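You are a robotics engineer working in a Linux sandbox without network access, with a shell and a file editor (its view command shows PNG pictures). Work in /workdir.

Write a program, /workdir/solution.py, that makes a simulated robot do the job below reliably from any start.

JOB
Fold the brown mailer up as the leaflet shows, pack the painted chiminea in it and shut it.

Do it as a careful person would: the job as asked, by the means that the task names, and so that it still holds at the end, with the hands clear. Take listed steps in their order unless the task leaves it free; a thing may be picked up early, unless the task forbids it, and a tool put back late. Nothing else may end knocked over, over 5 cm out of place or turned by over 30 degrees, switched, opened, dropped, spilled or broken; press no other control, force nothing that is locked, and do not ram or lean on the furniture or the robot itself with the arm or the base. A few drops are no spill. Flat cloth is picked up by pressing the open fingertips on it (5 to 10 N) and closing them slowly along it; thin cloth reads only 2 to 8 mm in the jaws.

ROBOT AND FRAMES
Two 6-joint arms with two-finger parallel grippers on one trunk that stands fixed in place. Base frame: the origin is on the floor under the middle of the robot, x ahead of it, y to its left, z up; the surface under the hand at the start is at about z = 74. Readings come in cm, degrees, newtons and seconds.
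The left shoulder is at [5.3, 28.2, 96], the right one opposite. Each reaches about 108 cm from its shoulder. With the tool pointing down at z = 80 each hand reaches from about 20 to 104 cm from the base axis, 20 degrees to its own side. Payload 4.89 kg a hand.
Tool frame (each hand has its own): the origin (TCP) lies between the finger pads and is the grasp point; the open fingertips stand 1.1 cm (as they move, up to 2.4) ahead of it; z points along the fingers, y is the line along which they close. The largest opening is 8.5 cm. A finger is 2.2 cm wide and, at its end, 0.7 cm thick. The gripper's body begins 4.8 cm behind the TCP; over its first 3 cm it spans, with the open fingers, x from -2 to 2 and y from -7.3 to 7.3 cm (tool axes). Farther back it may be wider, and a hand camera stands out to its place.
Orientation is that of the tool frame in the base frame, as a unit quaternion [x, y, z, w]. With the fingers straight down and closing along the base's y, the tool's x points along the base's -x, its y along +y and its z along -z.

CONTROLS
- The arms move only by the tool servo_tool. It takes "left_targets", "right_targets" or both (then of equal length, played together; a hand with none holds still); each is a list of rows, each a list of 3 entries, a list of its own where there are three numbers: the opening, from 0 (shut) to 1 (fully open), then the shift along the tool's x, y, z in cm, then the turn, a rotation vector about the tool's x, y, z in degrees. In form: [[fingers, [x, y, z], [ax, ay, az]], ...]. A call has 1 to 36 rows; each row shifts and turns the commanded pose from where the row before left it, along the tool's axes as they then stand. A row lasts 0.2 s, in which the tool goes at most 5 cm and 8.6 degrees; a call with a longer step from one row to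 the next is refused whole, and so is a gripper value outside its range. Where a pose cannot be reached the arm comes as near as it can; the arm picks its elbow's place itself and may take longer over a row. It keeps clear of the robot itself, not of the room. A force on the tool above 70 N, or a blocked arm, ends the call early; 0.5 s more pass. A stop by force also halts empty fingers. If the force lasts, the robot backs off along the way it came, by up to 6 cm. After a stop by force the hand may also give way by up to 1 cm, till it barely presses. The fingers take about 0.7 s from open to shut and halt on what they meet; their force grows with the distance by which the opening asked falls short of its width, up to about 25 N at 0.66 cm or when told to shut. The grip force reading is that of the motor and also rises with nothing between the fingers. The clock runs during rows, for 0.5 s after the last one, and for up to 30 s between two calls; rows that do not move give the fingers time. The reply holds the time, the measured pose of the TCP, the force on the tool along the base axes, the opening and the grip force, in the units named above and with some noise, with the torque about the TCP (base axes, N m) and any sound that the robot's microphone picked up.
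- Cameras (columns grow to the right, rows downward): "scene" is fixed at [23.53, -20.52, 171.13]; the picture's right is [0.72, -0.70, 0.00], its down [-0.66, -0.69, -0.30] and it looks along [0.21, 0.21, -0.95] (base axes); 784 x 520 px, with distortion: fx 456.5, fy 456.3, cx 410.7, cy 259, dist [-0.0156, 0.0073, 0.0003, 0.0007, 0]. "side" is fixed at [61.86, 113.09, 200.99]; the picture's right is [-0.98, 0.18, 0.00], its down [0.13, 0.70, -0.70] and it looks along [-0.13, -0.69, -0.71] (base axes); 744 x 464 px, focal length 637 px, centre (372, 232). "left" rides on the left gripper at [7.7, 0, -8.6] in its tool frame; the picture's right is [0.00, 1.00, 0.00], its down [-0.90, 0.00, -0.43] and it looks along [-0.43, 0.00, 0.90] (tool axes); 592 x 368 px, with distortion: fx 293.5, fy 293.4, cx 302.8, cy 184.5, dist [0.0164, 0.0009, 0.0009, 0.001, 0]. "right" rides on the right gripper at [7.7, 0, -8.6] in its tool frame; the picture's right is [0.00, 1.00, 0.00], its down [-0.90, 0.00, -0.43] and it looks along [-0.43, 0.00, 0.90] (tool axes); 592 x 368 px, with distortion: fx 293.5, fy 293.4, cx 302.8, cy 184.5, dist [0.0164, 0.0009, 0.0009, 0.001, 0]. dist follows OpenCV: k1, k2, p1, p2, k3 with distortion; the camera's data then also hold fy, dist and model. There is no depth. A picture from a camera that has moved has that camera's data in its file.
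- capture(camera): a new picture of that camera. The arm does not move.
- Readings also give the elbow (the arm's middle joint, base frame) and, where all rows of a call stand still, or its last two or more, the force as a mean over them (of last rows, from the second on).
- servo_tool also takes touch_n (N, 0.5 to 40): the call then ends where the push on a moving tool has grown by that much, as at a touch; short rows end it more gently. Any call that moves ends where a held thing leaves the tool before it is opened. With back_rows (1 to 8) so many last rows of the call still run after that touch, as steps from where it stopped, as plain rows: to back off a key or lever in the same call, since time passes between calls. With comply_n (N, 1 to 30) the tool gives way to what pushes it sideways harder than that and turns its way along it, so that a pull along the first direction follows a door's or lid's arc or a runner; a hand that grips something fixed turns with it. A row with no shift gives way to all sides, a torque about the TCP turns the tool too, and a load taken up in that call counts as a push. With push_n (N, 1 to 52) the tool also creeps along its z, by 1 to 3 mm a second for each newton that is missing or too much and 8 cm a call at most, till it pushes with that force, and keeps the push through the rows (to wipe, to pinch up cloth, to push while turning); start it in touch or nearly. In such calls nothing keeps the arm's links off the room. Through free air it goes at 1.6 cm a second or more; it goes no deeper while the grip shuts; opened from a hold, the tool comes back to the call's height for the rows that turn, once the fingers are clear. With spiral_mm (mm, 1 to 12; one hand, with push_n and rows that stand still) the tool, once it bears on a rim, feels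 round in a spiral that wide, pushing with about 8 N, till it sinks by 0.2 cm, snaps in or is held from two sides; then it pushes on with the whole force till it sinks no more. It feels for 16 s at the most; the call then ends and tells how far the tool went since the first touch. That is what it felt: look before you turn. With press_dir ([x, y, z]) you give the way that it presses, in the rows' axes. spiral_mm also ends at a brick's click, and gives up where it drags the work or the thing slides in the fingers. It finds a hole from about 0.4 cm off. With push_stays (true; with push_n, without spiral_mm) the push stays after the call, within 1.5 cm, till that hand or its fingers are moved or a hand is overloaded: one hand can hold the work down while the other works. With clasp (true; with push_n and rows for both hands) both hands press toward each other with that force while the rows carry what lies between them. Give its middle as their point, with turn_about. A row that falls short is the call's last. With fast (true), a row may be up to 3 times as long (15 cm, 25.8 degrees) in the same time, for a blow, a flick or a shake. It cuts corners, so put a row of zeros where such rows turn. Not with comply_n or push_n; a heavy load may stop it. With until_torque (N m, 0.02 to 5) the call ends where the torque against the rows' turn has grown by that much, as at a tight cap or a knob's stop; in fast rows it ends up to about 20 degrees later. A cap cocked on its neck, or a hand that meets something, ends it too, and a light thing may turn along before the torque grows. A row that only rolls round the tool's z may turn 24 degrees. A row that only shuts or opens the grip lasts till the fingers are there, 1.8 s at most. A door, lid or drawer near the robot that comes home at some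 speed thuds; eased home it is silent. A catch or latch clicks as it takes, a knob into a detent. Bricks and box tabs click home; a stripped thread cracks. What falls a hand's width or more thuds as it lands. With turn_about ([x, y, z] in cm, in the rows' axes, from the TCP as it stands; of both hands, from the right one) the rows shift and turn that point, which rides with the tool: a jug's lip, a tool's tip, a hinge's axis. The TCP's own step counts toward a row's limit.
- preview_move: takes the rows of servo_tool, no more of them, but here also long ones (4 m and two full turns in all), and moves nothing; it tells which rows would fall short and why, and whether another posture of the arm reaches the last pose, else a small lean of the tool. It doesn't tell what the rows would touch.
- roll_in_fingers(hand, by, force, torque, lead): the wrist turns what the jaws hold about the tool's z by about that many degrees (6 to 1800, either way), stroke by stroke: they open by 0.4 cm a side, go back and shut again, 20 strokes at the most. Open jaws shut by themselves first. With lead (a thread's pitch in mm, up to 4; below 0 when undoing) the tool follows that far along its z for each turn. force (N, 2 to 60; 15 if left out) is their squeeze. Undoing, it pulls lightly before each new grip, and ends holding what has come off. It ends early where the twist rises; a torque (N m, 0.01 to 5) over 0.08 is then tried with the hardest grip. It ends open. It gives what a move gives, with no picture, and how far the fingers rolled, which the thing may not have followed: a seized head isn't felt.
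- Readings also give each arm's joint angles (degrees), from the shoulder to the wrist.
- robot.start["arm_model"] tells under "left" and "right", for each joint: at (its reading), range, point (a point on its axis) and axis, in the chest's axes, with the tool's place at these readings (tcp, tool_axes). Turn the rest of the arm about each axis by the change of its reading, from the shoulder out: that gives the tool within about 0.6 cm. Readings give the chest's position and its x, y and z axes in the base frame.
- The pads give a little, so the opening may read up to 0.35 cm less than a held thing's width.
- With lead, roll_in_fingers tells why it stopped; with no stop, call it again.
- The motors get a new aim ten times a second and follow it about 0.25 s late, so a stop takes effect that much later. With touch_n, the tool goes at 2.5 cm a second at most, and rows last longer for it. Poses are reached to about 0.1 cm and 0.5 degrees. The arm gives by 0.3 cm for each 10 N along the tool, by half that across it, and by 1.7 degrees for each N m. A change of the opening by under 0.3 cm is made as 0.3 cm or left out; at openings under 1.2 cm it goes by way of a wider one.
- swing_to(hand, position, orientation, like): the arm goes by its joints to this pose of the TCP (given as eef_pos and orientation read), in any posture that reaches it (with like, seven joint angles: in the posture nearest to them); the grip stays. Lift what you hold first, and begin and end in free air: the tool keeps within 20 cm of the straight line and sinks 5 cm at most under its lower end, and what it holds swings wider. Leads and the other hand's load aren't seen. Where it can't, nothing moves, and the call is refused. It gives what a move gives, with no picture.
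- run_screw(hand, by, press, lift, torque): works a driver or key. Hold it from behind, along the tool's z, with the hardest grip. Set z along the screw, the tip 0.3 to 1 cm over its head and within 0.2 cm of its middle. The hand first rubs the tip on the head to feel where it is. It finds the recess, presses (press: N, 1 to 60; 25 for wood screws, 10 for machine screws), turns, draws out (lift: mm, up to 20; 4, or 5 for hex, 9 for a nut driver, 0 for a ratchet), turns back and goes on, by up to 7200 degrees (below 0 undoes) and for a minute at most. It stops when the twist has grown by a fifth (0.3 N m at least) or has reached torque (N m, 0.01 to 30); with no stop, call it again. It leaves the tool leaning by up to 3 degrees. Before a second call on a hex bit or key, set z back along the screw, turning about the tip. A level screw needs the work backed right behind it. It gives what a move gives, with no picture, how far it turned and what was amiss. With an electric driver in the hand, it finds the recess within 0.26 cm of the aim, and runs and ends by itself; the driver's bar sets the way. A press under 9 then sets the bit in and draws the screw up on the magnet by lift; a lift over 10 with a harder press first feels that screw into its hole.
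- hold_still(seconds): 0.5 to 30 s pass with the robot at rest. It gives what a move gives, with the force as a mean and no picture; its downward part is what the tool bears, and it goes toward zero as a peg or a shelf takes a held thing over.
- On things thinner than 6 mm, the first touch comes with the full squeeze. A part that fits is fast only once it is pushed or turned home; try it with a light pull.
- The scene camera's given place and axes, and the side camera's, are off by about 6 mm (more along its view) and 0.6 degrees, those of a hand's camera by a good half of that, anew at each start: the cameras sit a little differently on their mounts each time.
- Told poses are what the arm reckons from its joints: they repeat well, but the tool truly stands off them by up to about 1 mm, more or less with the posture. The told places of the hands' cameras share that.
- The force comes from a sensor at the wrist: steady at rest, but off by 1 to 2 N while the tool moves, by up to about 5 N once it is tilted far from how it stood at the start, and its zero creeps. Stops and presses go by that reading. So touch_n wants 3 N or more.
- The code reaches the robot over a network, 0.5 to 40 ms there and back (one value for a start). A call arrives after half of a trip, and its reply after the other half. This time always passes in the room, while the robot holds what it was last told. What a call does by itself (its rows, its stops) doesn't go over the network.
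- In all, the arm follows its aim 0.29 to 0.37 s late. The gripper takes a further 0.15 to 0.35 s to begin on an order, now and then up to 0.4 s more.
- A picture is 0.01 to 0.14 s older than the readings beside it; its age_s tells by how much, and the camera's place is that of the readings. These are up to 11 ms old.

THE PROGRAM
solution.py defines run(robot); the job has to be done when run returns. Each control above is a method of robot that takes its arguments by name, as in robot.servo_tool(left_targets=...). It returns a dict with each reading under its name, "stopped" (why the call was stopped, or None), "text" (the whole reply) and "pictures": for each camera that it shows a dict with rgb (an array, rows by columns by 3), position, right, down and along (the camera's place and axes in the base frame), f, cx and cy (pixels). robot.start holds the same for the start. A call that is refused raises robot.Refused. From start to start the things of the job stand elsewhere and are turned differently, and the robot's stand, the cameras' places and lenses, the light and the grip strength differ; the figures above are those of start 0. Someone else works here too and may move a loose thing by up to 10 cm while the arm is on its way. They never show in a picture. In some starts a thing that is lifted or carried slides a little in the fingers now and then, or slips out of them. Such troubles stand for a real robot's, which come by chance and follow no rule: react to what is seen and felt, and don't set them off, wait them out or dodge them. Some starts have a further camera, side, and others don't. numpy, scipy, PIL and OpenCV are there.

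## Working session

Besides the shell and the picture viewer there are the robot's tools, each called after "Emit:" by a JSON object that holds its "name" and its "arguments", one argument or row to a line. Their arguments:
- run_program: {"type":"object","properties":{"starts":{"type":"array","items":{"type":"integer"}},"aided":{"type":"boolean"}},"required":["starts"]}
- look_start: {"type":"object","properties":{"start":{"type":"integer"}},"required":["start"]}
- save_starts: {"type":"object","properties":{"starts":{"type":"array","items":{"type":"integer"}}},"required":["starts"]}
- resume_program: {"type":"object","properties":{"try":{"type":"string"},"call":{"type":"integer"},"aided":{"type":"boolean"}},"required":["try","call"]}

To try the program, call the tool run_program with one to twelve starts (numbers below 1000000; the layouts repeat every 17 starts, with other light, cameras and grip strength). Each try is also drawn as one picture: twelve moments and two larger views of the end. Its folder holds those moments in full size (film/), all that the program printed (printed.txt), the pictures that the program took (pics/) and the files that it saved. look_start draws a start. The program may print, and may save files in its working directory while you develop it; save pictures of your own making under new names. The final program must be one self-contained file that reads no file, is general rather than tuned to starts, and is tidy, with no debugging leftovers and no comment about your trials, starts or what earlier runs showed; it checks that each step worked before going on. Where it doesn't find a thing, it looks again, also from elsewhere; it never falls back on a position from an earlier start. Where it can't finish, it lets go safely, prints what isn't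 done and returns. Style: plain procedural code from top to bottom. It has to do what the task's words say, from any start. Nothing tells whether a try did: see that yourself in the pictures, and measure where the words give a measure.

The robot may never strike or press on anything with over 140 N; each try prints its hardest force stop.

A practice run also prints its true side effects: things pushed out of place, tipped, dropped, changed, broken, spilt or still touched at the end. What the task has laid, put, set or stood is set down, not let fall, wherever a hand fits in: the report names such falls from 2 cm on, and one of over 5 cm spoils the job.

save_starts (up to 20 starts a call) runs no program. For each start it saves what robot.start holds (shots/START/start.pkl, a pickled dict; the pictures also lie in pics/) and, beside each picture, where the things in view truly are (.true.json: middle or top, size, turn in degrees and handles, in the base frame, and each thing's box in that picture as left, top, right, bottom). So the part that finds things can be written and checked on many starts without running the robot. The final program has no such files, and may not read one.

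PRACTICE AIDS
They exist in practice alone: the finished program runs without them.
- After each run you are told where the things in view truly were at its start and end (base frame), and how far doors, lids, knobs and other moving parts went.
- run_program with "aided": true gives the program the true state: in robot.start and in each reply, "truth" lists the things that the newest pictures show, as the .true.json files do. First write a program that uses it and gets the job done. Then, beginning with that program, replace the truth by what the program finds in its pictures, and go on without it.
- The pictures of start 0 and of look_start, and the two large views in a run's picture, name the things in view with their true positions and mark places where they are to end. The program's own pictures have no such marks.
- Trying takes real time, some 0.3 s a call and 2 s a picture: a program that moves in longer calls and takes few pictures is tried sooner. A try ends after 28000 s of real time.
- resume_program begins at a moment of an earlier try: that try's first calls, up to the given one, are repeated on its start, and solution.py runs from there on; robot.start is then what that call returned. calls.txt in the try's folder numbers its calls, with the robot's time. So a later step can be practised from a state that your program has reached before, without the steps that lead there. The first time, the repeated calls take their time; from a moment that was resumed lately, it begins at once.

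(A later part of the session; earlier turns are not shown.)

```bash
cd /workdir && cat dev/p1_base.py
```

```text
"""Folds the brown mailer, packs the chiminea in it and shuts it.

Lengths are in cm and angles in degrees. The box frame has its origin on the table under the middle of
the mailer's floor, X toward the right side flap, Y toward the lid and Z up. A pose is the tuple
(TCP position, tool axes, opening in cm), in the base frame.
"""
import cv2
import numpy as np
from scipy.spatial.transform import Rotation

TABLE = 74.0
OPEN = 8.5
UP = np.array([0., 0., 1.])
DOWN = np.diag([-1., 1., -1.])
CAMERA = np.array([7.7, 0., -8.6])
HAND = {1: 'right', -1: 'left'}

# Half the floor's length and width, the walls' height and the lid's depth, from crease to crease.
LONG, WIDE, HIGH, DEEP = 8.33, 5.13, 5.11, 9.95

# The mailer is folded with its lid away from the robot, where both hands reach all round it.
WORK_X, WORK_Y, WORK_YAW = 46., 10., -90.

S = {}      # the robot, its last reply, each hand's commanded pose and the map of the table
FIT = {}    # the mailer's place and folds and the right camera's mounting error, as last seen


# ---------------------------------------------------------------- geometry

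def vec(*values):
    return np.array(values, float)


def sin(angle):
    return np.sin(np.radians(angle))


def cos(angle):
    return np.cos(np.radians(angle))


def toward(azimuth):
    return vec(cos(azimuth), sin(azimuth), 0)


def turn(rotation_vector):
    return Rotation.from_rotvec(rotation_vector, degrees=True).as_matrix()


def box_axes():
    return turn(UP * FIT['yaw'])


def in_base(point):
    return vec(FIT['x'], FIT['y'], TABLE) + box_axes() @ vec(*point)


def in_box(point):
    return (point - in_base((0, 0, 0))) @ box_axes()


def tool(lean=0., azimuth=0., twist=0.):
    """Tool axes with the fingers down, twisted about the vertical, the body leaning toward the azimuth."""
    return turn(toward(azimuth + 90) * lean) @ turn(UP * twist) @ DOWN


def lean_and_twist(axes):
    """The inverse of tool: the lean as a level rotation vector, with the twist as the third entry."""
    swing = Rotation.align_vectors([-axes[:, 2]], [UP])[0]
    level = swing.as_matrix().T @ axes
    return swing.as_rotvec(degrees=True) + UP * np.degrees(np.arctan2(-level[1, 0], -level[0, 0]))


def finger_length(width):
    """How far the fingertips stand ahead of the TCP."""
    return np.interp(width / OPEN, (0, .1, .25, .5, .75, 1), (2.38, 2.43, 2.42, 2.24, 1.79, 1.09))


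def at(point, axes, width=0.):
    """The pose with the middle of the fingertips at a point; point and axes are in the box frame."""
    axes = box_axes() @ axes
    return in_base(point) - axes[:, 2] * finger_length(width), axes, width


def edgewise(point, azimuth, lean=0., width=0., out=0.):
    """The pose leaning and closing along the azimuth, camera toward the robot, in which the point lies
    on the line of the fingertips, `out` toward the azimuth from its middle."""
    twist = (azimuth + FIT['yaw'] + 190) % 180 - 100 - FIT['yaw']
    along = toward(azimuth) * cos(lean) - UP * sin(lean)
    return at(vec(*point) - along * out, tool(lean, azimuth, twist), width)


def shifted(pose, shift, width=None):
    return pose[0] + shift, pose[1], pose[2] if width is None else width


# ---------------------------------------------------------------- motion

def call(name, **arguments):
    reply = getattr(S['robot'], name)(**arguments)
    if 'right_eef_pos' in reply:
        S['reply'] = reply
    if 'click' in reply['text']:
        S['clicked'] = True
    return reply


def grip_width(hand):
    return S['reply'][hand + '_grip_width']


def force(hand):
    """The force on the tool, in the box's axes."""
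    reply = S['reply']
    return vec(*reply.get(hand + '_mean force', reply[hand + '_contact_force'])) @ box_axes()


def resync(hand):
    """Takes the measured pose as the one that the next move starts from."""
    reply = S['reply']
    width = S[hand][2] if hand in S else min(grip_width(hand), OPEN)
    S[hand] = vec(*reply[hand + '_eef_pos']), Rotation.from_quat(reply[hand + '_orientation']).as_matrix(), width


def fingertips(hand):
    """The measured middle of the fingertips, in the box frame."""
    axes = Rotation.from_quat(S['reply'][hand + '_orientation']).as_matrix()
    return in_box(vec(*S['reply'][hand + '_eef_pos']) + axes[:, 2] * finger_length(S[hand][2]))


def subdivide(start, path, step, swing):
    """The poses of single rows along a path. The twist never passes the far side, where the wrist ends."""
    poses = []
    for end in path:
        a, b = lean_and_twist(start[1]), lean_and_twist(end[1])
        angle = np.linalg.norm((b - a)[:2]) + abs((b - a)[2])
        count = int(np.ceil(max(np.linalg.norm(end[0] - start[0]) / step, angle / swing, 1) - 1e-3))
        for share in np.arange(1, count + 1) / count:
            c = a + (b - a) * share
            poses.append((start[0] + (end[0] - start[0]) * share, turn(c * (1, 1, 0)) @ turn(c * UP) @ DOWN, end[2]))
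        start = end
    return poses


def move(hand, path, step=4., swing=8., rest=0, carrying=False, **options):
    """Moves a hand through a list of poses. Returns the last reply; raises where the move went wrong."""
    poses = subdivide(S[hand], path, step, swing)
    poses += poses[-1:] * rest
    while poses:
        part, poses = poses[:36], poses[36:]
        rows = []
        for pose in part:
            position, axes, _ = S[hand]
            rotation = Rotation.from_matrix(axes.T @ pose[1]).as_rotvec(degrees=True)
            rows.append([min(pose[2] / OPEN, 1.), ((pose[0] - position) @ axes).tolist(), rotation.tolist()])
            S[hand] = pose
        reply = call('servo_tool', **{hand + '_targets': rows}, **options)
        stopped = 'out of reach' if 'out of reach' in reply['text'] else reply['stopped']
        if stopped or 'push_n' in options:
            resync(hand)
        if stopped and 'as much as was asked' in stopped:
            break
        if stopped and (carrying or 'left the tool' not in stopped):
            raise RuntimeError('the %s hand was stopped: %s' % (hand, stopped))
        if stopped:
            # Card that slides off a pushing finger also ends the call: go on from the nearest row.
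            misses = [np.linalg.norm(pose[0] - S[hand][0]) + 5 * np.linalg.norm(pose[1] - S[hand][1]) for pose in part]
            poses = subdivide(S[hand], part[int(np.argmin(misses)) + 1:] + poses, 4., 8.)
    return reply


def travel(hand, pose, height=14.):
    """Through free air to a pose: up to the height, across, and down."""
    top = max(TABLE + height, pose[0][2])
    path = [shifted(pose, UP * (top - pose[0][2])), pose]
    if S[hand][0][2] < top - .5:
        path.insert(0, shifted(S[hand], UP * (top - S[hand][0][2])))
    move(hand, path, rest=2)
    resync(hand)


def set_grip(hand, width, rest=4):
    """Opens or shuts the fingers in place and returns the opening reached."""
    move(hand, [shifted(S[hand], 0, width)], rest=rest)
    return grip_width(hand)


def rise(hand, by):
    resync(hand)
    move(hand, [shifted(S[hand], UP * by)], rest=2)
    resync(hand)


def go_aside(hand):
    """Lifts a hand clear of the mailer and waits with it on its own side."""
    resync(hand)
    place = vec(42, FIT['y'] + (36 if hand == 'left' else -30), TABLE + 24)
    if np.linalg.norm(S[hand][0] - place) > 3:
        lifted = shifted(S[hand], UP * max(TABLE + 15 - S[hand][0][2], 0))
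        move(hand, [lifted, (place, DOWN, S[hand][2])], rest=2)
        resync(hand)


def feel_for(hand, pose, step=.25, newtons=5):
    """Moves slowly toward a pose and tells whether something was touched on the way."""
    return bool(move(hand, [pose], step, touch_n=newtons)['stopped'])


def hold_down(hand, pose, newtons, look=True):
    """Sets shut fingertips on the card at this pose and leaves them pressing it to the table."""
    travel(hand, shifted(pose, UP * 6.5))
    if look:
        confirm_place(hand)
    if feel_for(hand, shifted(pose, UP * 1.2), .5, 6) or not feel_for(hand, shifted(pose, -UP * .4), .15, 3):
        raise RuntimeError('the %s hand did not meet the card where it was seen' % hand)
    move(hand, [S[hand]], rest=6, push_n=newtons, push_stays=True, press_dir=(-UP @ pose[1]).tolist())


def free_hands():
    """Lets go of whatever card the hands hold or press, and takes them aside."""
    for hand in sorted(HAND.values(), key=lambda name: -S[name][0][2]):
        for _ in range(2):
            try:
                resync(hand)
                if fingertips(hand)[2] < 21:
                    if grip_width(hand) > .15:
                        set_grip(hand, min(grip_width(hand) + 1.5, OPEN))
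                    back = shifted(S[hand], UP - 5 * S[hand][1][:, 2])
                    move(hand, [back, shifted(back, UP * max(TABLE + 23 - back[0][2], 0))], 2., rest=2)
                go_aside(hand)
                break
            except (RuntimeError, S['robot'].Refused) as error:
                print(error)
```

```bash
cd /workdir && cat -n dev/p3_fold.py | sed -n 1,300p
```

```text
     1	
     2	
     3	# ---------------------------------------------------------------- moving the chiminea
     4	
     5	def see_chiminea():
     6	    """A close look where the chiminea was last seen; failing that, a look over the table first."""
     7	    for shift in (None, 0, 6, -4):
     8	        if shift is not None:
     9	            S['chiminea'] = find_chiminea(views_of_table(shift))
    10	        for _ in range(2):
    11	            if S['chiminea']:
    12	                last = S['chiminea'][0]
    13	                S['chiminea'] = find_chiminea([photograph(last, 36, 10)])
    14	                if S['chiminea'] and np.linalg.norm(S['chiminea'][0] - last) < 4:
    15	                    return S['chiminea']
    16	    raise RuntimeError('the chiminea is not found')
    17	
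    18	
    19	def pick_chiminea():
    20	    """Grips the chiminea across the foot of its neck and lifts it a little. Returns the way from its middle
    21	    on the ground to the TCP, in tool axes."""
    22	    middle, neck = see_chiminea()
    23	    inside = all(abs(in_box(middle)[:2]) < (LONG, WIDE))
    24	    axes = tool(twist=(neck + 70) % 180 - 70)
    25	    grasp = middle + toward(neck) * 1.6 + UP * (2.95 + .28 * inside), axes, 5.1
    26	    travel('right', shifted(grasp, UP * 7))
    27	    seen = find_chiminea([snap('right')])
    28	    if not seen or np.linalg.norm(seen[0] - middle) > 1 or cos(seen[1] - neck) < cos(12):
    29	        raise RuntimeError('the chiminea no longer lies where it was seen')
    30	    if feel_for('right', grasp, .5, 6):
    31	        raise RuntimeError('the fingers met something over the chiminea')
    32	    if not 2 < set_grip('right', 0) < 4.6:
    33	        raise RuntimeError('the chiminea is not in the fingers')
    34	    S['picked at'] = S['right']
    35	    return (grasp[0] - middle - UP * .28 * inside) @ axes
    36	
    37	
    38	def carry_chiminea(path, place):
    39	    """Carries the chiminea along the path and lowers it to the place. It is let go only where it stands."""
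    40	    move('right', path + [shifted(place, UP * 1.2)], 3., rest=2, carrying=True)
    41	    if grip_width('right') < 1.5:
    42	        raise RuntimeError('the chiminea slipped out of the fingers')
    43	    feel_for('right', shifted(place, -UP * .4), .15, 4)
    44	    set_grip('right', grip_width('right') + .9)
    45	    rise('right', 3)
    46	
    47	
    48	def move_chiminea(carry):
    49	    """Picks the chiminea up and hands it to the carrying step; if that fails, sets down what is still held."""
    50	    offset = pick_chiminea()
    51	    try:
    52	        carry(offset)
    53	    except RuntimeError:
    54	        resync('right')
    55	        if grip_width('right') > 1.5 and S['right'][2] == 0:
    56	            travel('right', shifted(S['picked at'], UP * 3), 12)
    57	            feel_for('right', shifted(S['picked at'], -UP * .4), .2, 4)
    58	        raise
    59	
    60	
    61	def is_out_of_the_way(points):
    62	    """Which base points lie clear of the blank's way to the work place, and of the hands that fold it there."""
    63	    corners = [in_base((0, 4.1, 0)), vec(lid_station() + 4.1, WORK_Y, TABLE), vec(WORK_X + 4.1, WORK_Y, TABLE)]
    64	    way = np.vstack([np.linspace(corners[i], corners[i + 1], 8) for i in (0, 1)])
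    65	    clear = np.linalg.norm(points[..., None, :] - way, axis=-1).min(axis=-1) > 26
    66	    return clear & ((abs(points[..., 0] - WORK_X) > 8) | (points[..., 1] < WORK_Y - 42))
    67	
    68	
    69	def carry_aside(offset):
    70	    points, room = S['points'], S['room']
    71	    score = np.minimum(room, 11) - .08 * np.linalg.norm(points - S['chiminea'][0], axis=-1)
    72	    usable = (room > 5.5) & (points[..., 1] < WORK_Y) & (cv2.erode(np.uint8(is_out_of_the_way(points)), np.ones((5, 5))) > 0)
    73	    if not usable.any():
    74	        raise RuntimeError('there is no room to lay the chiminea aside')
    75	    spot = points[usable][np.argmax(score[usable])]
    76	    axes = S['right'][1]
    77	    carry_chiminea([shifted(S['right'], UP * 1.2)], (spot + axes @ offset, axes, 0.))
    78	    S['chiminea'] = spot, S['chiminea'][1]
    79	
    80	
    81	def carry_into_mailer(offset):
    82	    """Low over the table round to the mailer's side, over the wall and down onto the middle of its floor."""
    83	    axes = box_axes() @ tool(twist=180)
    84	
    85	    def holding(x, y, z):
    86	        return in_base((x, y, z)) + axes @ offset, axes, 0.
    87	
    88	    x, y, _ = in_box(S['chiminea'][0])
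    89	    side = np.copysign(1, x)
    90	    path = [shifted(S['right'], UP * 1.2)]
    91	    if y > 3 and abs(x) < 23 and max(abs(x) - LONG, y - WIDE) > 0:
    92	        path.append(shifted(path[0], box_axes() @ vec(23 * side - x, 0, 0)))
    93	        x = 23 * side
    94	    if abs(x) > 16:
    95	        path += [holding(np.clip(x, -23, 23), min(y, -1.5), 1.2), holding(16 * side, -1.5, 1.2)]
    96	    if max(abs(x) - LONG, abs(y) - WIDE) > 0:
    97	        move('right', path, 3., rest=2, carrying=True)
    98	        confirm_place('right')
    99	        path = [shifted(path[-1], UP * 6.3), holding(0, -1.5, 7.5), holding(0, -.6, 2.5)]
   100	    carry_chiminea(path, holding(0, -.6, .28))
   101	    move('right', [shifted(S['right'], box_axes() @ vec(0, -1.2, 6))], 2.)
   102	    S['chiminea'] = in_base((0, -.6, 0)), S['chiminea'][1]
   103	
   104	
   105	def is_packed():
   106	    """Whether the chiminea lies on the floor, clear of where the wings and the tuck flap come down."""
   107	    middle, neck = see_chiminea()
   108	    neck -= FIT['yaw']
   109	    extent = 4 * abs(toward(neck)[:2]) + 2.3 * abs(toward(neck + 90)[:2])
   110	    return all(abs(in_box(middle)[:2]) + extent < (6.8, 4.5))
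   111	
   112	
   113	# ---------------------------------------------------------------- raising the front wall, the back wall and the lid
   114	
   115	def turn_up(hand, edge, azimuth, length, last, width=OPEN, lean=3):
   116	    """Raises a flat panel to the angle `last`. One finger's pad, pressed to the table and against the cut edge,
   117	    draws the edge up by friction; the first stroke leaves a gap under it and the second folds it."""
   118	    out = toward(azimuth)
   119	
   120	    def pad(u, z):
   121	        return edgewise(vec(*edge, 0) + out * u + UP * z, azimuth, lean, width, width / 2)
   122	
   123	    travel(hand, pad(.9, 1.2))
   124	    unloaded = force(hand)
   125	    if not feel_for(hand, pad(.9, -.5), .15, 3):
   126	        raise RuntimeError('the table is not felt beside the card')
   127	    ground = fingertips(hand)[2] - width / 2 * sin(lean)
   128	    strokes = 0
   129	    for _ in range(6):
   130	        u, push = .55, 0
   131	        move(hand, [pad(.9, ground), pad(u, ground - .08)])
   132	        for _ in range(9):
   133	            u -= np.clip((7 - push) / 25, .08, .25)
   134	            move(hand, [pad(u, ground - .08)], rest=3)
   135	            push = (force(hand) - unloaded) @ out
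   136	            if push > 5.8:
   137	                break
   138	        top = 45 if strokes else 36
   139	        angles = np.linspace(0, top, top // 5 + 1)[1:]
   140	        radii = length - np.minimum(angles, 30) / 150
   141	        move(hand, [pad(u - length + r * cos(a), ground + r * sin(a)) for r, a in zip(radii, angles)])
   142	        strokes += np.linalg.norm(force(hand) - unloaded) > 2
   143	        if strokes == 2:
   144	            move(hand, [pad(length * (cos(a) - 1) + .1, ground + .7 * length) for a in np.linspace(55, last, 6)], rest=2)
   145	            return
   146	        height = ground + length * sin(top)
   147	        move(hand, [pad(u + .3, height), pad(u + 1.2, height), pad(.9, ground + .3)], rest=2)
   148	    raise RuntimeError('the edge of the card did not come up')
   149	
   150	
   151	def wall_point(x, end, angle, radius, out=.14):
   152	    """A point on the outer face of the front wall (end -1) or the back wall (end 1), folded by the angle."""
   153	    return vec(x, end * (WIDE + radius * cos(angle) + out * sin(angle)), .14 + radius * sin(angle) - out * cos(angle))
   154	
   155	
   156	def pusher(point, azimuth, lean):
   157	    """Shut fingers that push away from the azimuth, their leading corner at the point."""
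   158	    return edgewise(point, azimuth, lean, 0., -.55)
   159	
   160	
   161	def overfold(hand, x, end):
   162	    """Presses a wall nearly flat onto the floor and keeps it there, so that it springs back to upright."""
   163	    for angle in range(150, 200, 6):
   164	        move(hand, [pusher(wall_point(x, end, angle, 4.5), 90 * end, 18)], rest=2)
   165	        push = np.linalg.norm(force(hand))
   166	        if push > 42 or (push > 12 and fingertips(hand)[2] < 1.73):
   167	            break
   168	    call('hold_still', seconds=10)
   169	
   170	
   171	def front_side():
   172	    """The side of the hand that best reaches the front wall."""
   173	    return -1 if cos(FIT['yaw']) < -.42 else 1
   174	
   175	
   176	def fold_front_wall():
   177	    side = front_side()
   178	    hand, holder, x = HAND[side], HAND[-side], 3 * side
   179	    go_aside(hand)
   180	    hold_down(holder, edgewise((-1.5 * side, .7, .28), 90, 50), 26)
   181	    if FIT['front'] < 25:
   182	        turn_up(hand, (x, -WIDE - HIGH), -90, HIGH, 75)
   183	        move(hand, [edgewise((x, -10.2, z), -90, 3, OPEN, OPEN / 2) for z in (4, 7)])
   184	    travel(hand, pusher((x, -10.4, 7), -90, 5), 7)
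   185	    arc = [pusher(wall_point(x, -1, angle, 4.5), -90, 18) for angle in range(90, 141, 10)]
   186	    move(hand, [pusher((x, y, z), -90, lean) for y, z, lean in ((-10.4, 1.2, 5), (-9.4, 1.6, 5), (-7.6, 2.9, 10))] + arc)
   187	    overfold(hand, x, -1)
   188	    move(hand, arc[::-1] + [pusher((x, -6.5, 4.2), -90, 12), pusher((x, -6.5, 7), -90, 3)])
   189	    go_aside(hand)
   190	    go_aside(holder)
   191	
   192	
   193	def lid_station():
   194	    """How far out the mailer may lie while its lid is still flat, with room for a hand behind it."""
   195	    return min(WORK_X, S['back edge'] - 27.5)
   196	
   197	
   198	def slide_mailer(x):
   199	    """Takes the mailer by its front wall, slides it to the work place at this x and turns it square."""
   200	    side = front_side()
   201	    hand = HAND[side]
   202	    go_aside(HAND[-side])
   203	    grasp = edgewise((2.6 * side, -WIDE, 1.6), -90, 0, 3.4)
   204	    travel(hand, shifted(grasp, UP * 5.4))
   205	    confirm_place(hand)
   206	    if feel_for(hand, grasp, .5, 6) or not .12 < set_grip(hand, 0) < .6:
   207	        raise RuntimeError('the front wall is not in the fingers')
   208	    position, axes, _ = S[hand]
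   209	    pivot, goal = in_base((0, 4.1, 0)), vec(x, WORK_Y, TABLE) + toward(WORK_YAW + 90) * 4.1
   210	    total = (WORK_YAW - FIT['yaw'] + 180) % 360 - 180
   211	    turns = [turn(UP * angle) for angle in np.linspace(0, total, int(abs(total) / 7) + 2)]
   212	    try:
   213	        move(hand, [(goal + each @ (position - pivot), each @ axes, 0.) for each in turns], 2.5, 7., 2, carrying=True)
   214	    finally:
   215	        turned = S[hand][1] @ axes.T
   216	        FIT['x'], FIT['y'], _ = S[hand][0] + turned @ (in_base((0, 0, 0)) - position)
   217	        FIT['yaw'] = (FIT['yaw'] + np.degrees(np.arctan2(turned[1, 0], turned[0, 0])) + 180) % 360 - 180
   218	    set_grip(hand, 3.4, 3)
   219	    rise(hand, 9)
   220	
   221	
   222	def lies_at(x):
   223	    return np.hypot(FIT['x'] - x, FIT['y'] - WORK_Y) < 1 and abs(FIT['yaw'] - WORK_YAW) < 3
   224	
   225	
   226	def fold_back_wall():
   227	    """The tuck flap, turned up, is the handle by which the lid and the back wall are drawn over."""
   228	    x = -2
   229	
   230	    def handle(angle, width=0.):
   231	        crease = wall_point(x, 1, angle, np.interp(angle, (0, 20), (15.06, 14.85)), 0)
   232	        return edgewise(crease + UP * 1.8, 90, 0, width)
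   233	
   234	    start = max(FIT['back'] + FIT['lid'] * DEEP / (HIGH + DEEP), 0)
   235	    if start < 10:
   236	        hold_down('right', edgewise((1.5, 12.3, .28), 0, 45), 26)
   237	        turn_up('left', (x, 24.6), 90, 4.41, 90)
   238	        closing = [edgewise((x, 20.79 - w / 2, 1.9), 90, 0, w) for w in (8.5, 8.5, 7.2, 6, 4.7, 3.4, 2.1)]
   239	        move('left', closing + [edgewise((x, 20.19, 1.9), 90, 0, 2.1)], rest=2)
   240	        set_grip('left', 0)
   241	        rise('right', 8)
   242	    hold_down('right', at((12.7, -2, .28), tool(20, -90, 90)), 26, look=start >= 10)
   243	    if 10 <= start < 60:
   244	        travel('left', shifted(handle(start, 6), UP * 5), 22)
   245	        move('left', [handle(start, 6)], 1.)
   246	        set_grip('left', 0)
   247	    if start < 60:
   248	        if not .12 < grip_width('left') < .6:
   249	            raise RuntimeError('the tuck flap is not in the fingers')
   250	        move('left', [handle(angle) for angle in np.arange(125, start + 2, -5)[::-1]], carrying=True)
   251	        call('hold_still', seconds=8)
   252	        move('left', [handle(angle) for angle in range(115, 74, -10)] + [handle(75, 4.2)] * 4)
   253	        move('left', [edgewise((x, 9, 21), 90, 0, 4.2), edgewise((x, 18, 21), 90)], rest=2)
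   254	    else:
   255	        travel('left', edgewise((x, 18, 21), 90), 22)
   256	    x = 3
   257	    leans = {60: 40, 75: 40, 90: 38, 100: 33, 110: 27, 120: 22, 130: 18, 140: 18}
   258	    arc = [pusher(wall_point(x, 1, angle, 4.5), 90, lean) for angle, lean in leans.items()]
   259	    move('left', [pusher((x, 18, 16), 90, 20), pusher((x, 13, 7), 90, 35)] + arc)
   260	    overfold('left', x, 1)
   261	    away = [pusher((x, y, z), 90, lean) for y, z, lean in ((12, 6, 35), (19, 12, 15), (19, 22, 3))]
   262	    move('left', arc[:1:-1] + away, 2.5)
   263	    go_aside('left')
   264	    resync('right')
   265	    move('right', [shifted(S['right'], box_axes() @ vec(3, -3, 14))], rest=2)
   266	
   267	
   268	# ---------------------------------------------------------------- ears and side walls
   269	
   270	def hold_floor(side):
   271	    """The other hand presses on the floor, leaning away from the side that is worked on."""
   272	    go_aside(HAND[side])
   273	    azimuth = 90 + 90 * side
   274	    hold_down(HAND[-side], at((-1.5 * side, -1.3, .28), tool(25, azimuth, azimuth + 180)), 20)
   275	
   276	
   277	def sweep(side, end, crease, radius, z, lean, veer):
   278	    """Poses of shut fingers that swing a flap inward about its upright crease at the given corner."""
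   279	    poses = []
   280	    for angle in np.linspace(0, 168, 13):
   281	        gap = 1.1 * abs(cos(angle)) + .45 * sin(angle) + .05
   282	        x, y = crease + radius * cos(angle) + gap * sin(angle), WIDE - radius * sin(angle) + gap * cos(angle)
   283	        azimuth = 90 - 90 * side - side * np.interp(angle, (110, 168), (0, veer))
   284	        poses.append(edgewise((side * x, end * y, z), azimuth, lean))
   285	    return poses
   286	
   287	
   288	def fold_ear(side, end):
   289	    hand, azimuth = HAND[side], 90 - 90 * side
   290	    hold_floor(side)
   291	    travel(hand, edgewise((side * 17, end * 11.5, 4.5), azimuth, 48), 12)
   292	    behind = [edgewise((side * x, end * y, z), azimuth, 48) for x, y, z in ((15, 11.5, 2.5), (10.9, 11.5, 1), (10.9, 7.5, 1))]
   293	    move(hand, behind + sweep(side, end, 7.97, 3.6, 1., 48, 12 if end > 0 else 0), rest=2)
   294	    call('hold_still', seconds=2)
   295	    move(hand, [shifted(S[hand], box_axes() @ vec(side * x, -end * y, z)) for x, y, z in ((0, 1.2, 2), (2, 2, 7.5))], rest=2)
   296	    go_aside(hand)
   297	    go_aside(HAND[-side])
   298	
   299	
   300	def roll_side_wall(side):
```

```bash
cd /workdir && cat -n dev/p3_fold.py | sed -n 300,570p
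```

```text
   300	def roll_side_wall(side):
   301	    """Raises the side flap, and rolls its top and inner wall over the ears, down into the box."""
   302	    hand, azimuth = HAND[side], 90 - 90 * side
   303	
   304	    def inner(x, z, width, lean):
   305	        return edgewise((side * x, 0, z), azimuth, lean, width, -width / 2)
   306	
   307	    if height_of(hand + ' inner') < 2.8:
   308	        turn_up(hand, (19.35 * side, 0), azimuth, 5.5, 80, 6.4, 4)
   309	        move(hand, [edgewise((side * x, 0, z), azimuth, 4, 6.4, 3.2) for x, z in ((20, 4), (26, 7))], rest=2)
   310	    else:
   311	        travel(hand, inner(23, 9, 0, 10))
   312	    move(hand, [inner(23, 4, 0, 30), inner(21.5, .7, 0, 42)], rest=2)
   313	    under = ((9.4, 6, 42, 0), (8.6, 12, 42, 0), (8.3, 22, 40, 0), (8.2, 32, 35, 0), (8.2, 42, 30, 1),
   314	             (8.2, 52, 25, 2), (8.2, 62, 20, 3), (8.2, 72, 15, 4), (8.2, 84, 10, 4.8))
   315	    move(hand, [inner(LONG + radius * cos(angle) + .55 * cos(lean), .14 + radius * sin(angle) - .55 * sin(lean), width, lean)
   316	                for radius, angle, lean, width in under], 1.)
   317	    path = [inner(x, z, 4.8, 10) for x, z in ((7.5, 8.4), (6, 8.1), (4.9, 7.2), (4.3, 6.3), (4, 5.45))]
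   318	    for angle in np.linspace(10, 66, 10):
   319	        x, z = 7.65 - 3.65 * cos(angle) - .14 * sin(angle), 5.24 - 3.65 * sin(angle) + .14 * cos(angle)
   320	        path.append(inner(x, z, np.interp(angle, (10, 40), (8.75, 8.6)) - x, np.interp(angle, (20, 60), (10, 0))))
   321	    move(hand, path, 2.)
   322	
   323	
   324	def fold_side_wall(side):
   325	    """Rolls the side in; then, with the fingers astride it, the palm presses its top till the tab clicks home."""
   326	    hand = HAND[side]
   327	
   328	    def astride(y, z, lean, width):
   329	        return at((side * (8.55 - max(width, 1.1) / 2), y, z), tool(lean, -90, 90), width)
   330	
   331	    hold_floor(side)
   332	    S['clicked'] = False
   333	    if is_rolled_in(hand):
   334	        travel(hand, astride(0, 7, 0, 2.6))
   335	    else:
   336	        roll_side_wall(side)
   337	    move(hand, [astride(0, 2.1, 0, 2.6), astride(1.7, 2.7, 25, 2.6), astride(3.4, 3.1, 50, 2.6)], 1., 5.)
   338	    move(hand, [astride(3.4, 2.9, 50, 2.2), astride(3.4, 2.6, 50, 1.8)], rest=2)
   339	    move(hand, [astride(3.4, 1.95, 50, 1.8)], .5, rest=2)
   340	    move(hand, [astride(3.4, 1.95, 50, 1.3), astride(3.4, 1.95, 50, .55)], rest=5)
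   341	    if grip_width(hand) < .7:
   342	        raise RuntimeError('the inner wall is not between the fingers')
   343	    for z in np.arange(1.2, -1.3, -.3):
   344	        move(hand, [astride(3.4, z, 50, .55)], rest=2)
   345	        if S['clicked'] or force(hand)[2] > 56:
   346	            break
   347	    if S['clicked']:
   348	        locked = {**rolled_in(hand), 'front': 89, 'back': 89}
   349	        S['locked'] |= set(locked)
   350	        FIT.update(locked)
   351	    move(hand, [astride(3.4, .6, 50, 1.3)], rest=4)
   352	    move(hand, [astride(3.4, 2.6, 50, 1.3), shifted(astride(3.4, 2.6, 50, 1.5), 0, 2.5)], rest=2)
   353	    move(hand, [shifted(astride(1, 8, 30, 1.5), 0, 2.5)], rest=2)
   354	    go_aside(hand)
   355	    go_aside(HAND[-side])
   356	
   357	
   358	def rolled_in(hand):
   359	    return {hand + ' outer': 89, hand + ' top': 91, hand + ' inner': 88}
   360	
   361	
   362	def is_rolled_in(hand):
   363	    return FIT[hand + ' outer'] > 75 and FIT[hand + ' top'] + FIT[hand + ' inner'] > 140
   364	
   365	
   366	# ---------------------------------------------------------------- the lid
   367	
   368	def lid_lean():
   369	    """How far the lid leans back from upright."""
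   370	    return 90 - FIT['back'] - FIT['lid']
   371	
   372	
   373	def lid_grip(side, lean, along, width, tuck=0., beyond=0.):
   374	    """Fingers from above astride the lid that leans back by `lean`, their tips `along` it from its crease
   375	    and `beyond` that along the tuck flap, which is folded by `tuck`."""
   376	    def upward(angle):
   377	        return vec(0, sin(angle), cos(angle))
   378	
   379	    point = vec(2.5 * side, WIDE, HIGH + .14) + upward(lean) * along + upward(lean - tuck) * beyond
   380	    return at(point, tool(lean - tuck, 90, 90 + 90 * side), width)
   381	
   382	
   383	def take_lid(side, along):
   384	    """Pinches the tuck flap from above, the fingertips this far from the lid's crease."""
   385	    hand, lean = HAND[side], lid_lean()
   386	    travel(hand, lid_grip(side, lean - 4, 17, 5), 24)
   387	    confirm_place(hand)
   388	    move(hand, [lid_grip(side, lean, 14, 5), lid_grip(side, lean, along, 4)], 2.5, rest=1)
   389	    if not .12 < set_grip(hand, 0) < .7:
   390	        raise RuntimeError('the lid is not in the fingers')
   391	
   392	
   393	def fold_wing(side):
   394	    """The other hand holds the lid upright while this one swings the wing in."""
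   395	    hand, holder, azimuth, lean = HAND[side], HAND[-side], 90 - 90 * side, lid_lean()
   396	
   397	    def finger(x, y, z):
   398	        return edgewise((side * x, y, z), azimuth, 65)
   399	
   400	    go_aside(hand)
   401	    take_lid(-side, 8.2)
   402	    move(holder, [lid_grip(-side, angle, 8.2, 0) for angle in np.linspace(lean, 0, 5)[1:]], rest=2, carrying=True)
   403	    travel(hand, finger(18, 5, 14.2), 18)
   404	    move(hand, [finger(15, 7.5, 12.2), finger(10.5, 7.3, 11.2)] + sweep(side, 1, 7.2, 3.3, 11.2, 65, 10), 2., rest=2)
   405	    call('hold_still', seconds=2)
   406	    move(hand, [finger(4.5, 1, 11.2), finger(5, -1.5, 11.2), finger(14, -2, 14.2)], 2., rest=2)
   407	    go_aside(hand)
   408	    move(holder, [lid_grip(-side, angle, 8.2, 0) for angle in np.linspace(0, .8 * lean, 5)[1:]], rest=1)
   409	    set_grip(holder, 3)
   410	    move(holder, [lid_grip(-side, .8 * lean, 17, 3)], 2.5, rest=1)
   411	    rise(holder, 3)
   412	
   413	
   414	def hold_left_wall():
   415	    hold_down('left', edgewise((-7.9, -1, HIGH + .28), 180, 40), 14)
   416	
   417	
   418	def fold_tuck_flap():
   419	    def on_tuck(lean, tuck, width=0., beyond=1.7):
   420	        return lid_grip(1, lean, DEEP, width, tuck, beyond)
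   421	
   422	    go_aside('right')
   423	    hold_left_wall()
   424	    take_lid(1, DEEP + 1.7)
   425	    lean = lid_lean()
   426	    move('right', [on_tuck(np.interp(tuck, (0, 60), (lean, 25)), tuck) for tuck in np.linspace(0, 105, 15)[1:]], swing=6., rest=4)
   427	    back = [on_tuck(15, tuck) for tuck in np.linspace(105, 55, 7)[1:]]
   428	    move('right', back + [on_tuck(15, 55, 3)] * 4 + [on_tuck(15, 55, 3, 7)], swing=6., rest=2)
   429	    move('right', [shifted(S['right'], box_axes() @ vec(0, -2, 7))], rest=2)
   430	    go_aside('left')
   431	
   432	
   433	def straddle(lid, tuck, lean=None, width=None, gap=0., reach=2.6):
   434	    """One fingertip on the lid, which is `lid` degrees from shut, and the other on the tuck flap, folded by `tuck`."""
   435	    def forward(angle):
   436	        return vec(0, -cos(angle), sin(angle))
   437	
   438	    def outward(angle):
   439	        return vec(0, sin(angle), cos(angle))
   440	
   441	    crease = vec(0, WIDE, HIGH + .14) + forward(lid) * DEEP
   442	    rear = crease - forward(lid) * 3.5 + outward(lid) * (.14 + gap)
   443	    span = crease + forward(lid - tuck) * reach + outward(lid - tuck) * .14 - rear
   444	    lean = np.degrees(np.arctan2(span[2], -span[1])) if lean is None else lean
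   445	    width = np.linalg.norm(span) if width is None else width
   446	    return at(rear + forward(lean) * width / 2, tool(lean, 90, 180), width)
   447	
   448	
   449	def bring_lid_down():
   450	    """The rear finger brings the lid down while the front one curls the tuck flap in behind the front wall."""
   451	    hold_left_wall()
   452	    first = max(90 + lid_lean(), 100)
   453	    leaning = ((first, 10, 2), (first, 10, .6), (95, 12, 0), (85, 16, 0), (75, 22, 0), (65, 28, 0), (54, 34, 0))
   454	    path = [straddle(lid, 55, lean, 8.2, gap) for lid, lean, gap in leaning]
   455	    travel('right', shifted(path[0], UP * 11))
   456	    move('right', path, 2.5, rest=1)
   457	    move('right', [straddle(54, 55, 34, 5.8)], rest=4)
   458	    curl = ((52, 55), (48, 66), (44, 78), (40, 90), (36, 100), (33, 110), (30, 118), (26, 118), (22, 118), (19, 115))
   459	    for lid, tuck in curl:
   460	        move('right', [straddle(lid, tuck)], 1., 4., 2)
   461	    move('right', [straddle(19, 90, -25, 5.5)], 1., 4., 3)
   462	    go_aside('left')
   463	
   464	
   465	def shut_lid():
   466	    go_aside('right')
   467	    if FIT['lid'] < 62:
   468	        bring_lid_down()
   469	    else:
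   470	        travel('right', straddle(35, 90, -15, 6.5))
   471	    for lid, lean in ((15, -15), (10, -8), (5, -3), (0, 0), (-3, 0)):
   472	        move('right', [straddle(lid, 90, lean, 6.5)], 1., 4., 3)
   473	        if lid > 0 and force('right')[2] > 12:
   474	            raise RuntimeError('the lid does not go down freely')
   475	    call('hold_still', seconds=15)
   476	    move('right', [shifted(S['right'], UP * 8)], 1., rest=2)
   477	
   478	
   479	# ---------------------------------------------------------------- the job
   480	
   481	def until_done(what, done, step, *arguments, station=None, outcomes=None):
   482	    """Does a step, with the mailer at its station, and looks at the result; again if need be, until it is done."""
   483	    for _ in range(5):
   484	        if done():
   485	            return
   486	        if station:
   487	            until_done('slide the mailer into place', lambda: lies_at(station), slide_mailer, station, outcomes=[])
   488	        try:
   489	            step(*arguments)
   490	        except RuntimeError as error:
   491	            print('While trying to %s: %s' % (what, error))
   492	            free_hands()
   493	        if outcomes is not None:
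   494	            inspect(outcomes)
   495	    if not done():
   496	        raise RuntimeError('could not ' + what)
   497	
   498	
   499	def clear_the_way():
   500	    S['chiminea'] = find_chiminea(survey())
   501	    until_done('lay the chiminea aside', lambda: is_out_of_the_way(see_chiminea()[0]), move_chiminea, carry_aside)
   502	    inspect([])
   503	
   504	
   505	def raise_walls():
   506	    until_done('fold the front wall', lambda: FIT['front'] > 85, fold_front_wall,
   507	               outcomes=[{'front': 95, 'left front ear': -45, 'right front ear': -45}])
   508	    until_done('fold the back wall', lambda: FIT['back'] > 85, fold_back_wall, station=lid_station(),
   509	               outcomes=[{'back': 95, 'lid': -20, 'tuck': 5, 'left back ear': -45, 'right back ear': -45}])
   510	
   511	
   512	def fold_ears():
   513	    for end, wall, station in ((1, 'back', min(WORK_X, S['back edge'] - 19)), (-1, 'front', WORK_X)):
   514	        for side, hand in HAND.items():
   515	            name = '%s %s ear' % (hand, wall)
   516	            until_done('fold the ' + name, lambda: FIT[name] > 60, fold_ear, side, end, station=station, outcomes=[{name: 92}])
   517	
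   518	
   519	def fold_side_walls():
   520	    for side, hand in HAND.items():
   521	        until_done('lock the %s wall' % hand, lambda: hand + ' inner' in S['locked'], fold_side_wall, side,
   522	                   station=WORK_X, outcomes=[rolled_in(hand)])
   523	
   524	
   525	def pack_chiminea():
   526	    until_done('pack the chiminea', is_packed, move_chiminea, carry_into_mailer, outcomes=[])
   527	
   528	
   529	def fold_lid_flaps():
   530	    for side, hand in HAND.items():
   531	        until_done('fold the %s wing' % hand, lambda: FIT[hand + ' wing'] > 70, fold_wing, side,
   532	                   outcomes=[{'lid': -15, hand + ' wing': 93}])
   533	    until_done('fold the tuck flap', lambda: FIT['tuck'] > 35, fold_tuck_flap, outcomes=[{'lid': -15, 'tuck': 54}])
   534	
   535	
   536	def shut_mailer():
   537	    until_done('shut the lid', lambda: FIT['lid'] > 84, shut_lid,
   538	               outcomes=[{'lid': 90, 'tuck': 88}, {'lid': 72, 'tuck': 102}, {'lid': 45, 'tuck': 60}])
   539	
   540	
   541	STEPS = (('find the mailer and make room for it', clear_the_way),
   542	         ('raise the front and back walls', raise_walls),
   543	         ('fold the ears in', fold_ears),
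   544	         ('roll the side walls in', fold_side_walls),
   545	         ('pack the chiminea', pack_chiminea),
   546	         ('fold the wings and the tuck flap', fold_lid_flaps),
   547	         ('shut the lid', shut_mailer))
   548	
   549	
   550	def begin(robot):
   551	    S.clear()
   552	    S.update(robot=robot, reply=robot.start, locked=set())
   553	    FIT.update(dict.fromkeys([*PANELS, *MOUNT], 0.), x=WORK_X, y=WORK_Y, yaw=WORK_YAW)
   554	    for hand in HAND.values():
   555	        resync(hand)
   556	
   557	
   558	def run(robot):
   559	    begin(robot)
   560	    for number, (_, step) in enumerate(STEPS):
   561	        try:
   562	            step()
   563	        except (RuntimeError, robot.Refused) as error:
   564	            print('Stopped: %s. Not done: %s.' % (error, '; '.join(what for what, _ in STEPS[number:])))
   565	            break
   566	    else:
   567	        print('The mailer is folded, packed and shut.')
   568	    free_hands()
```

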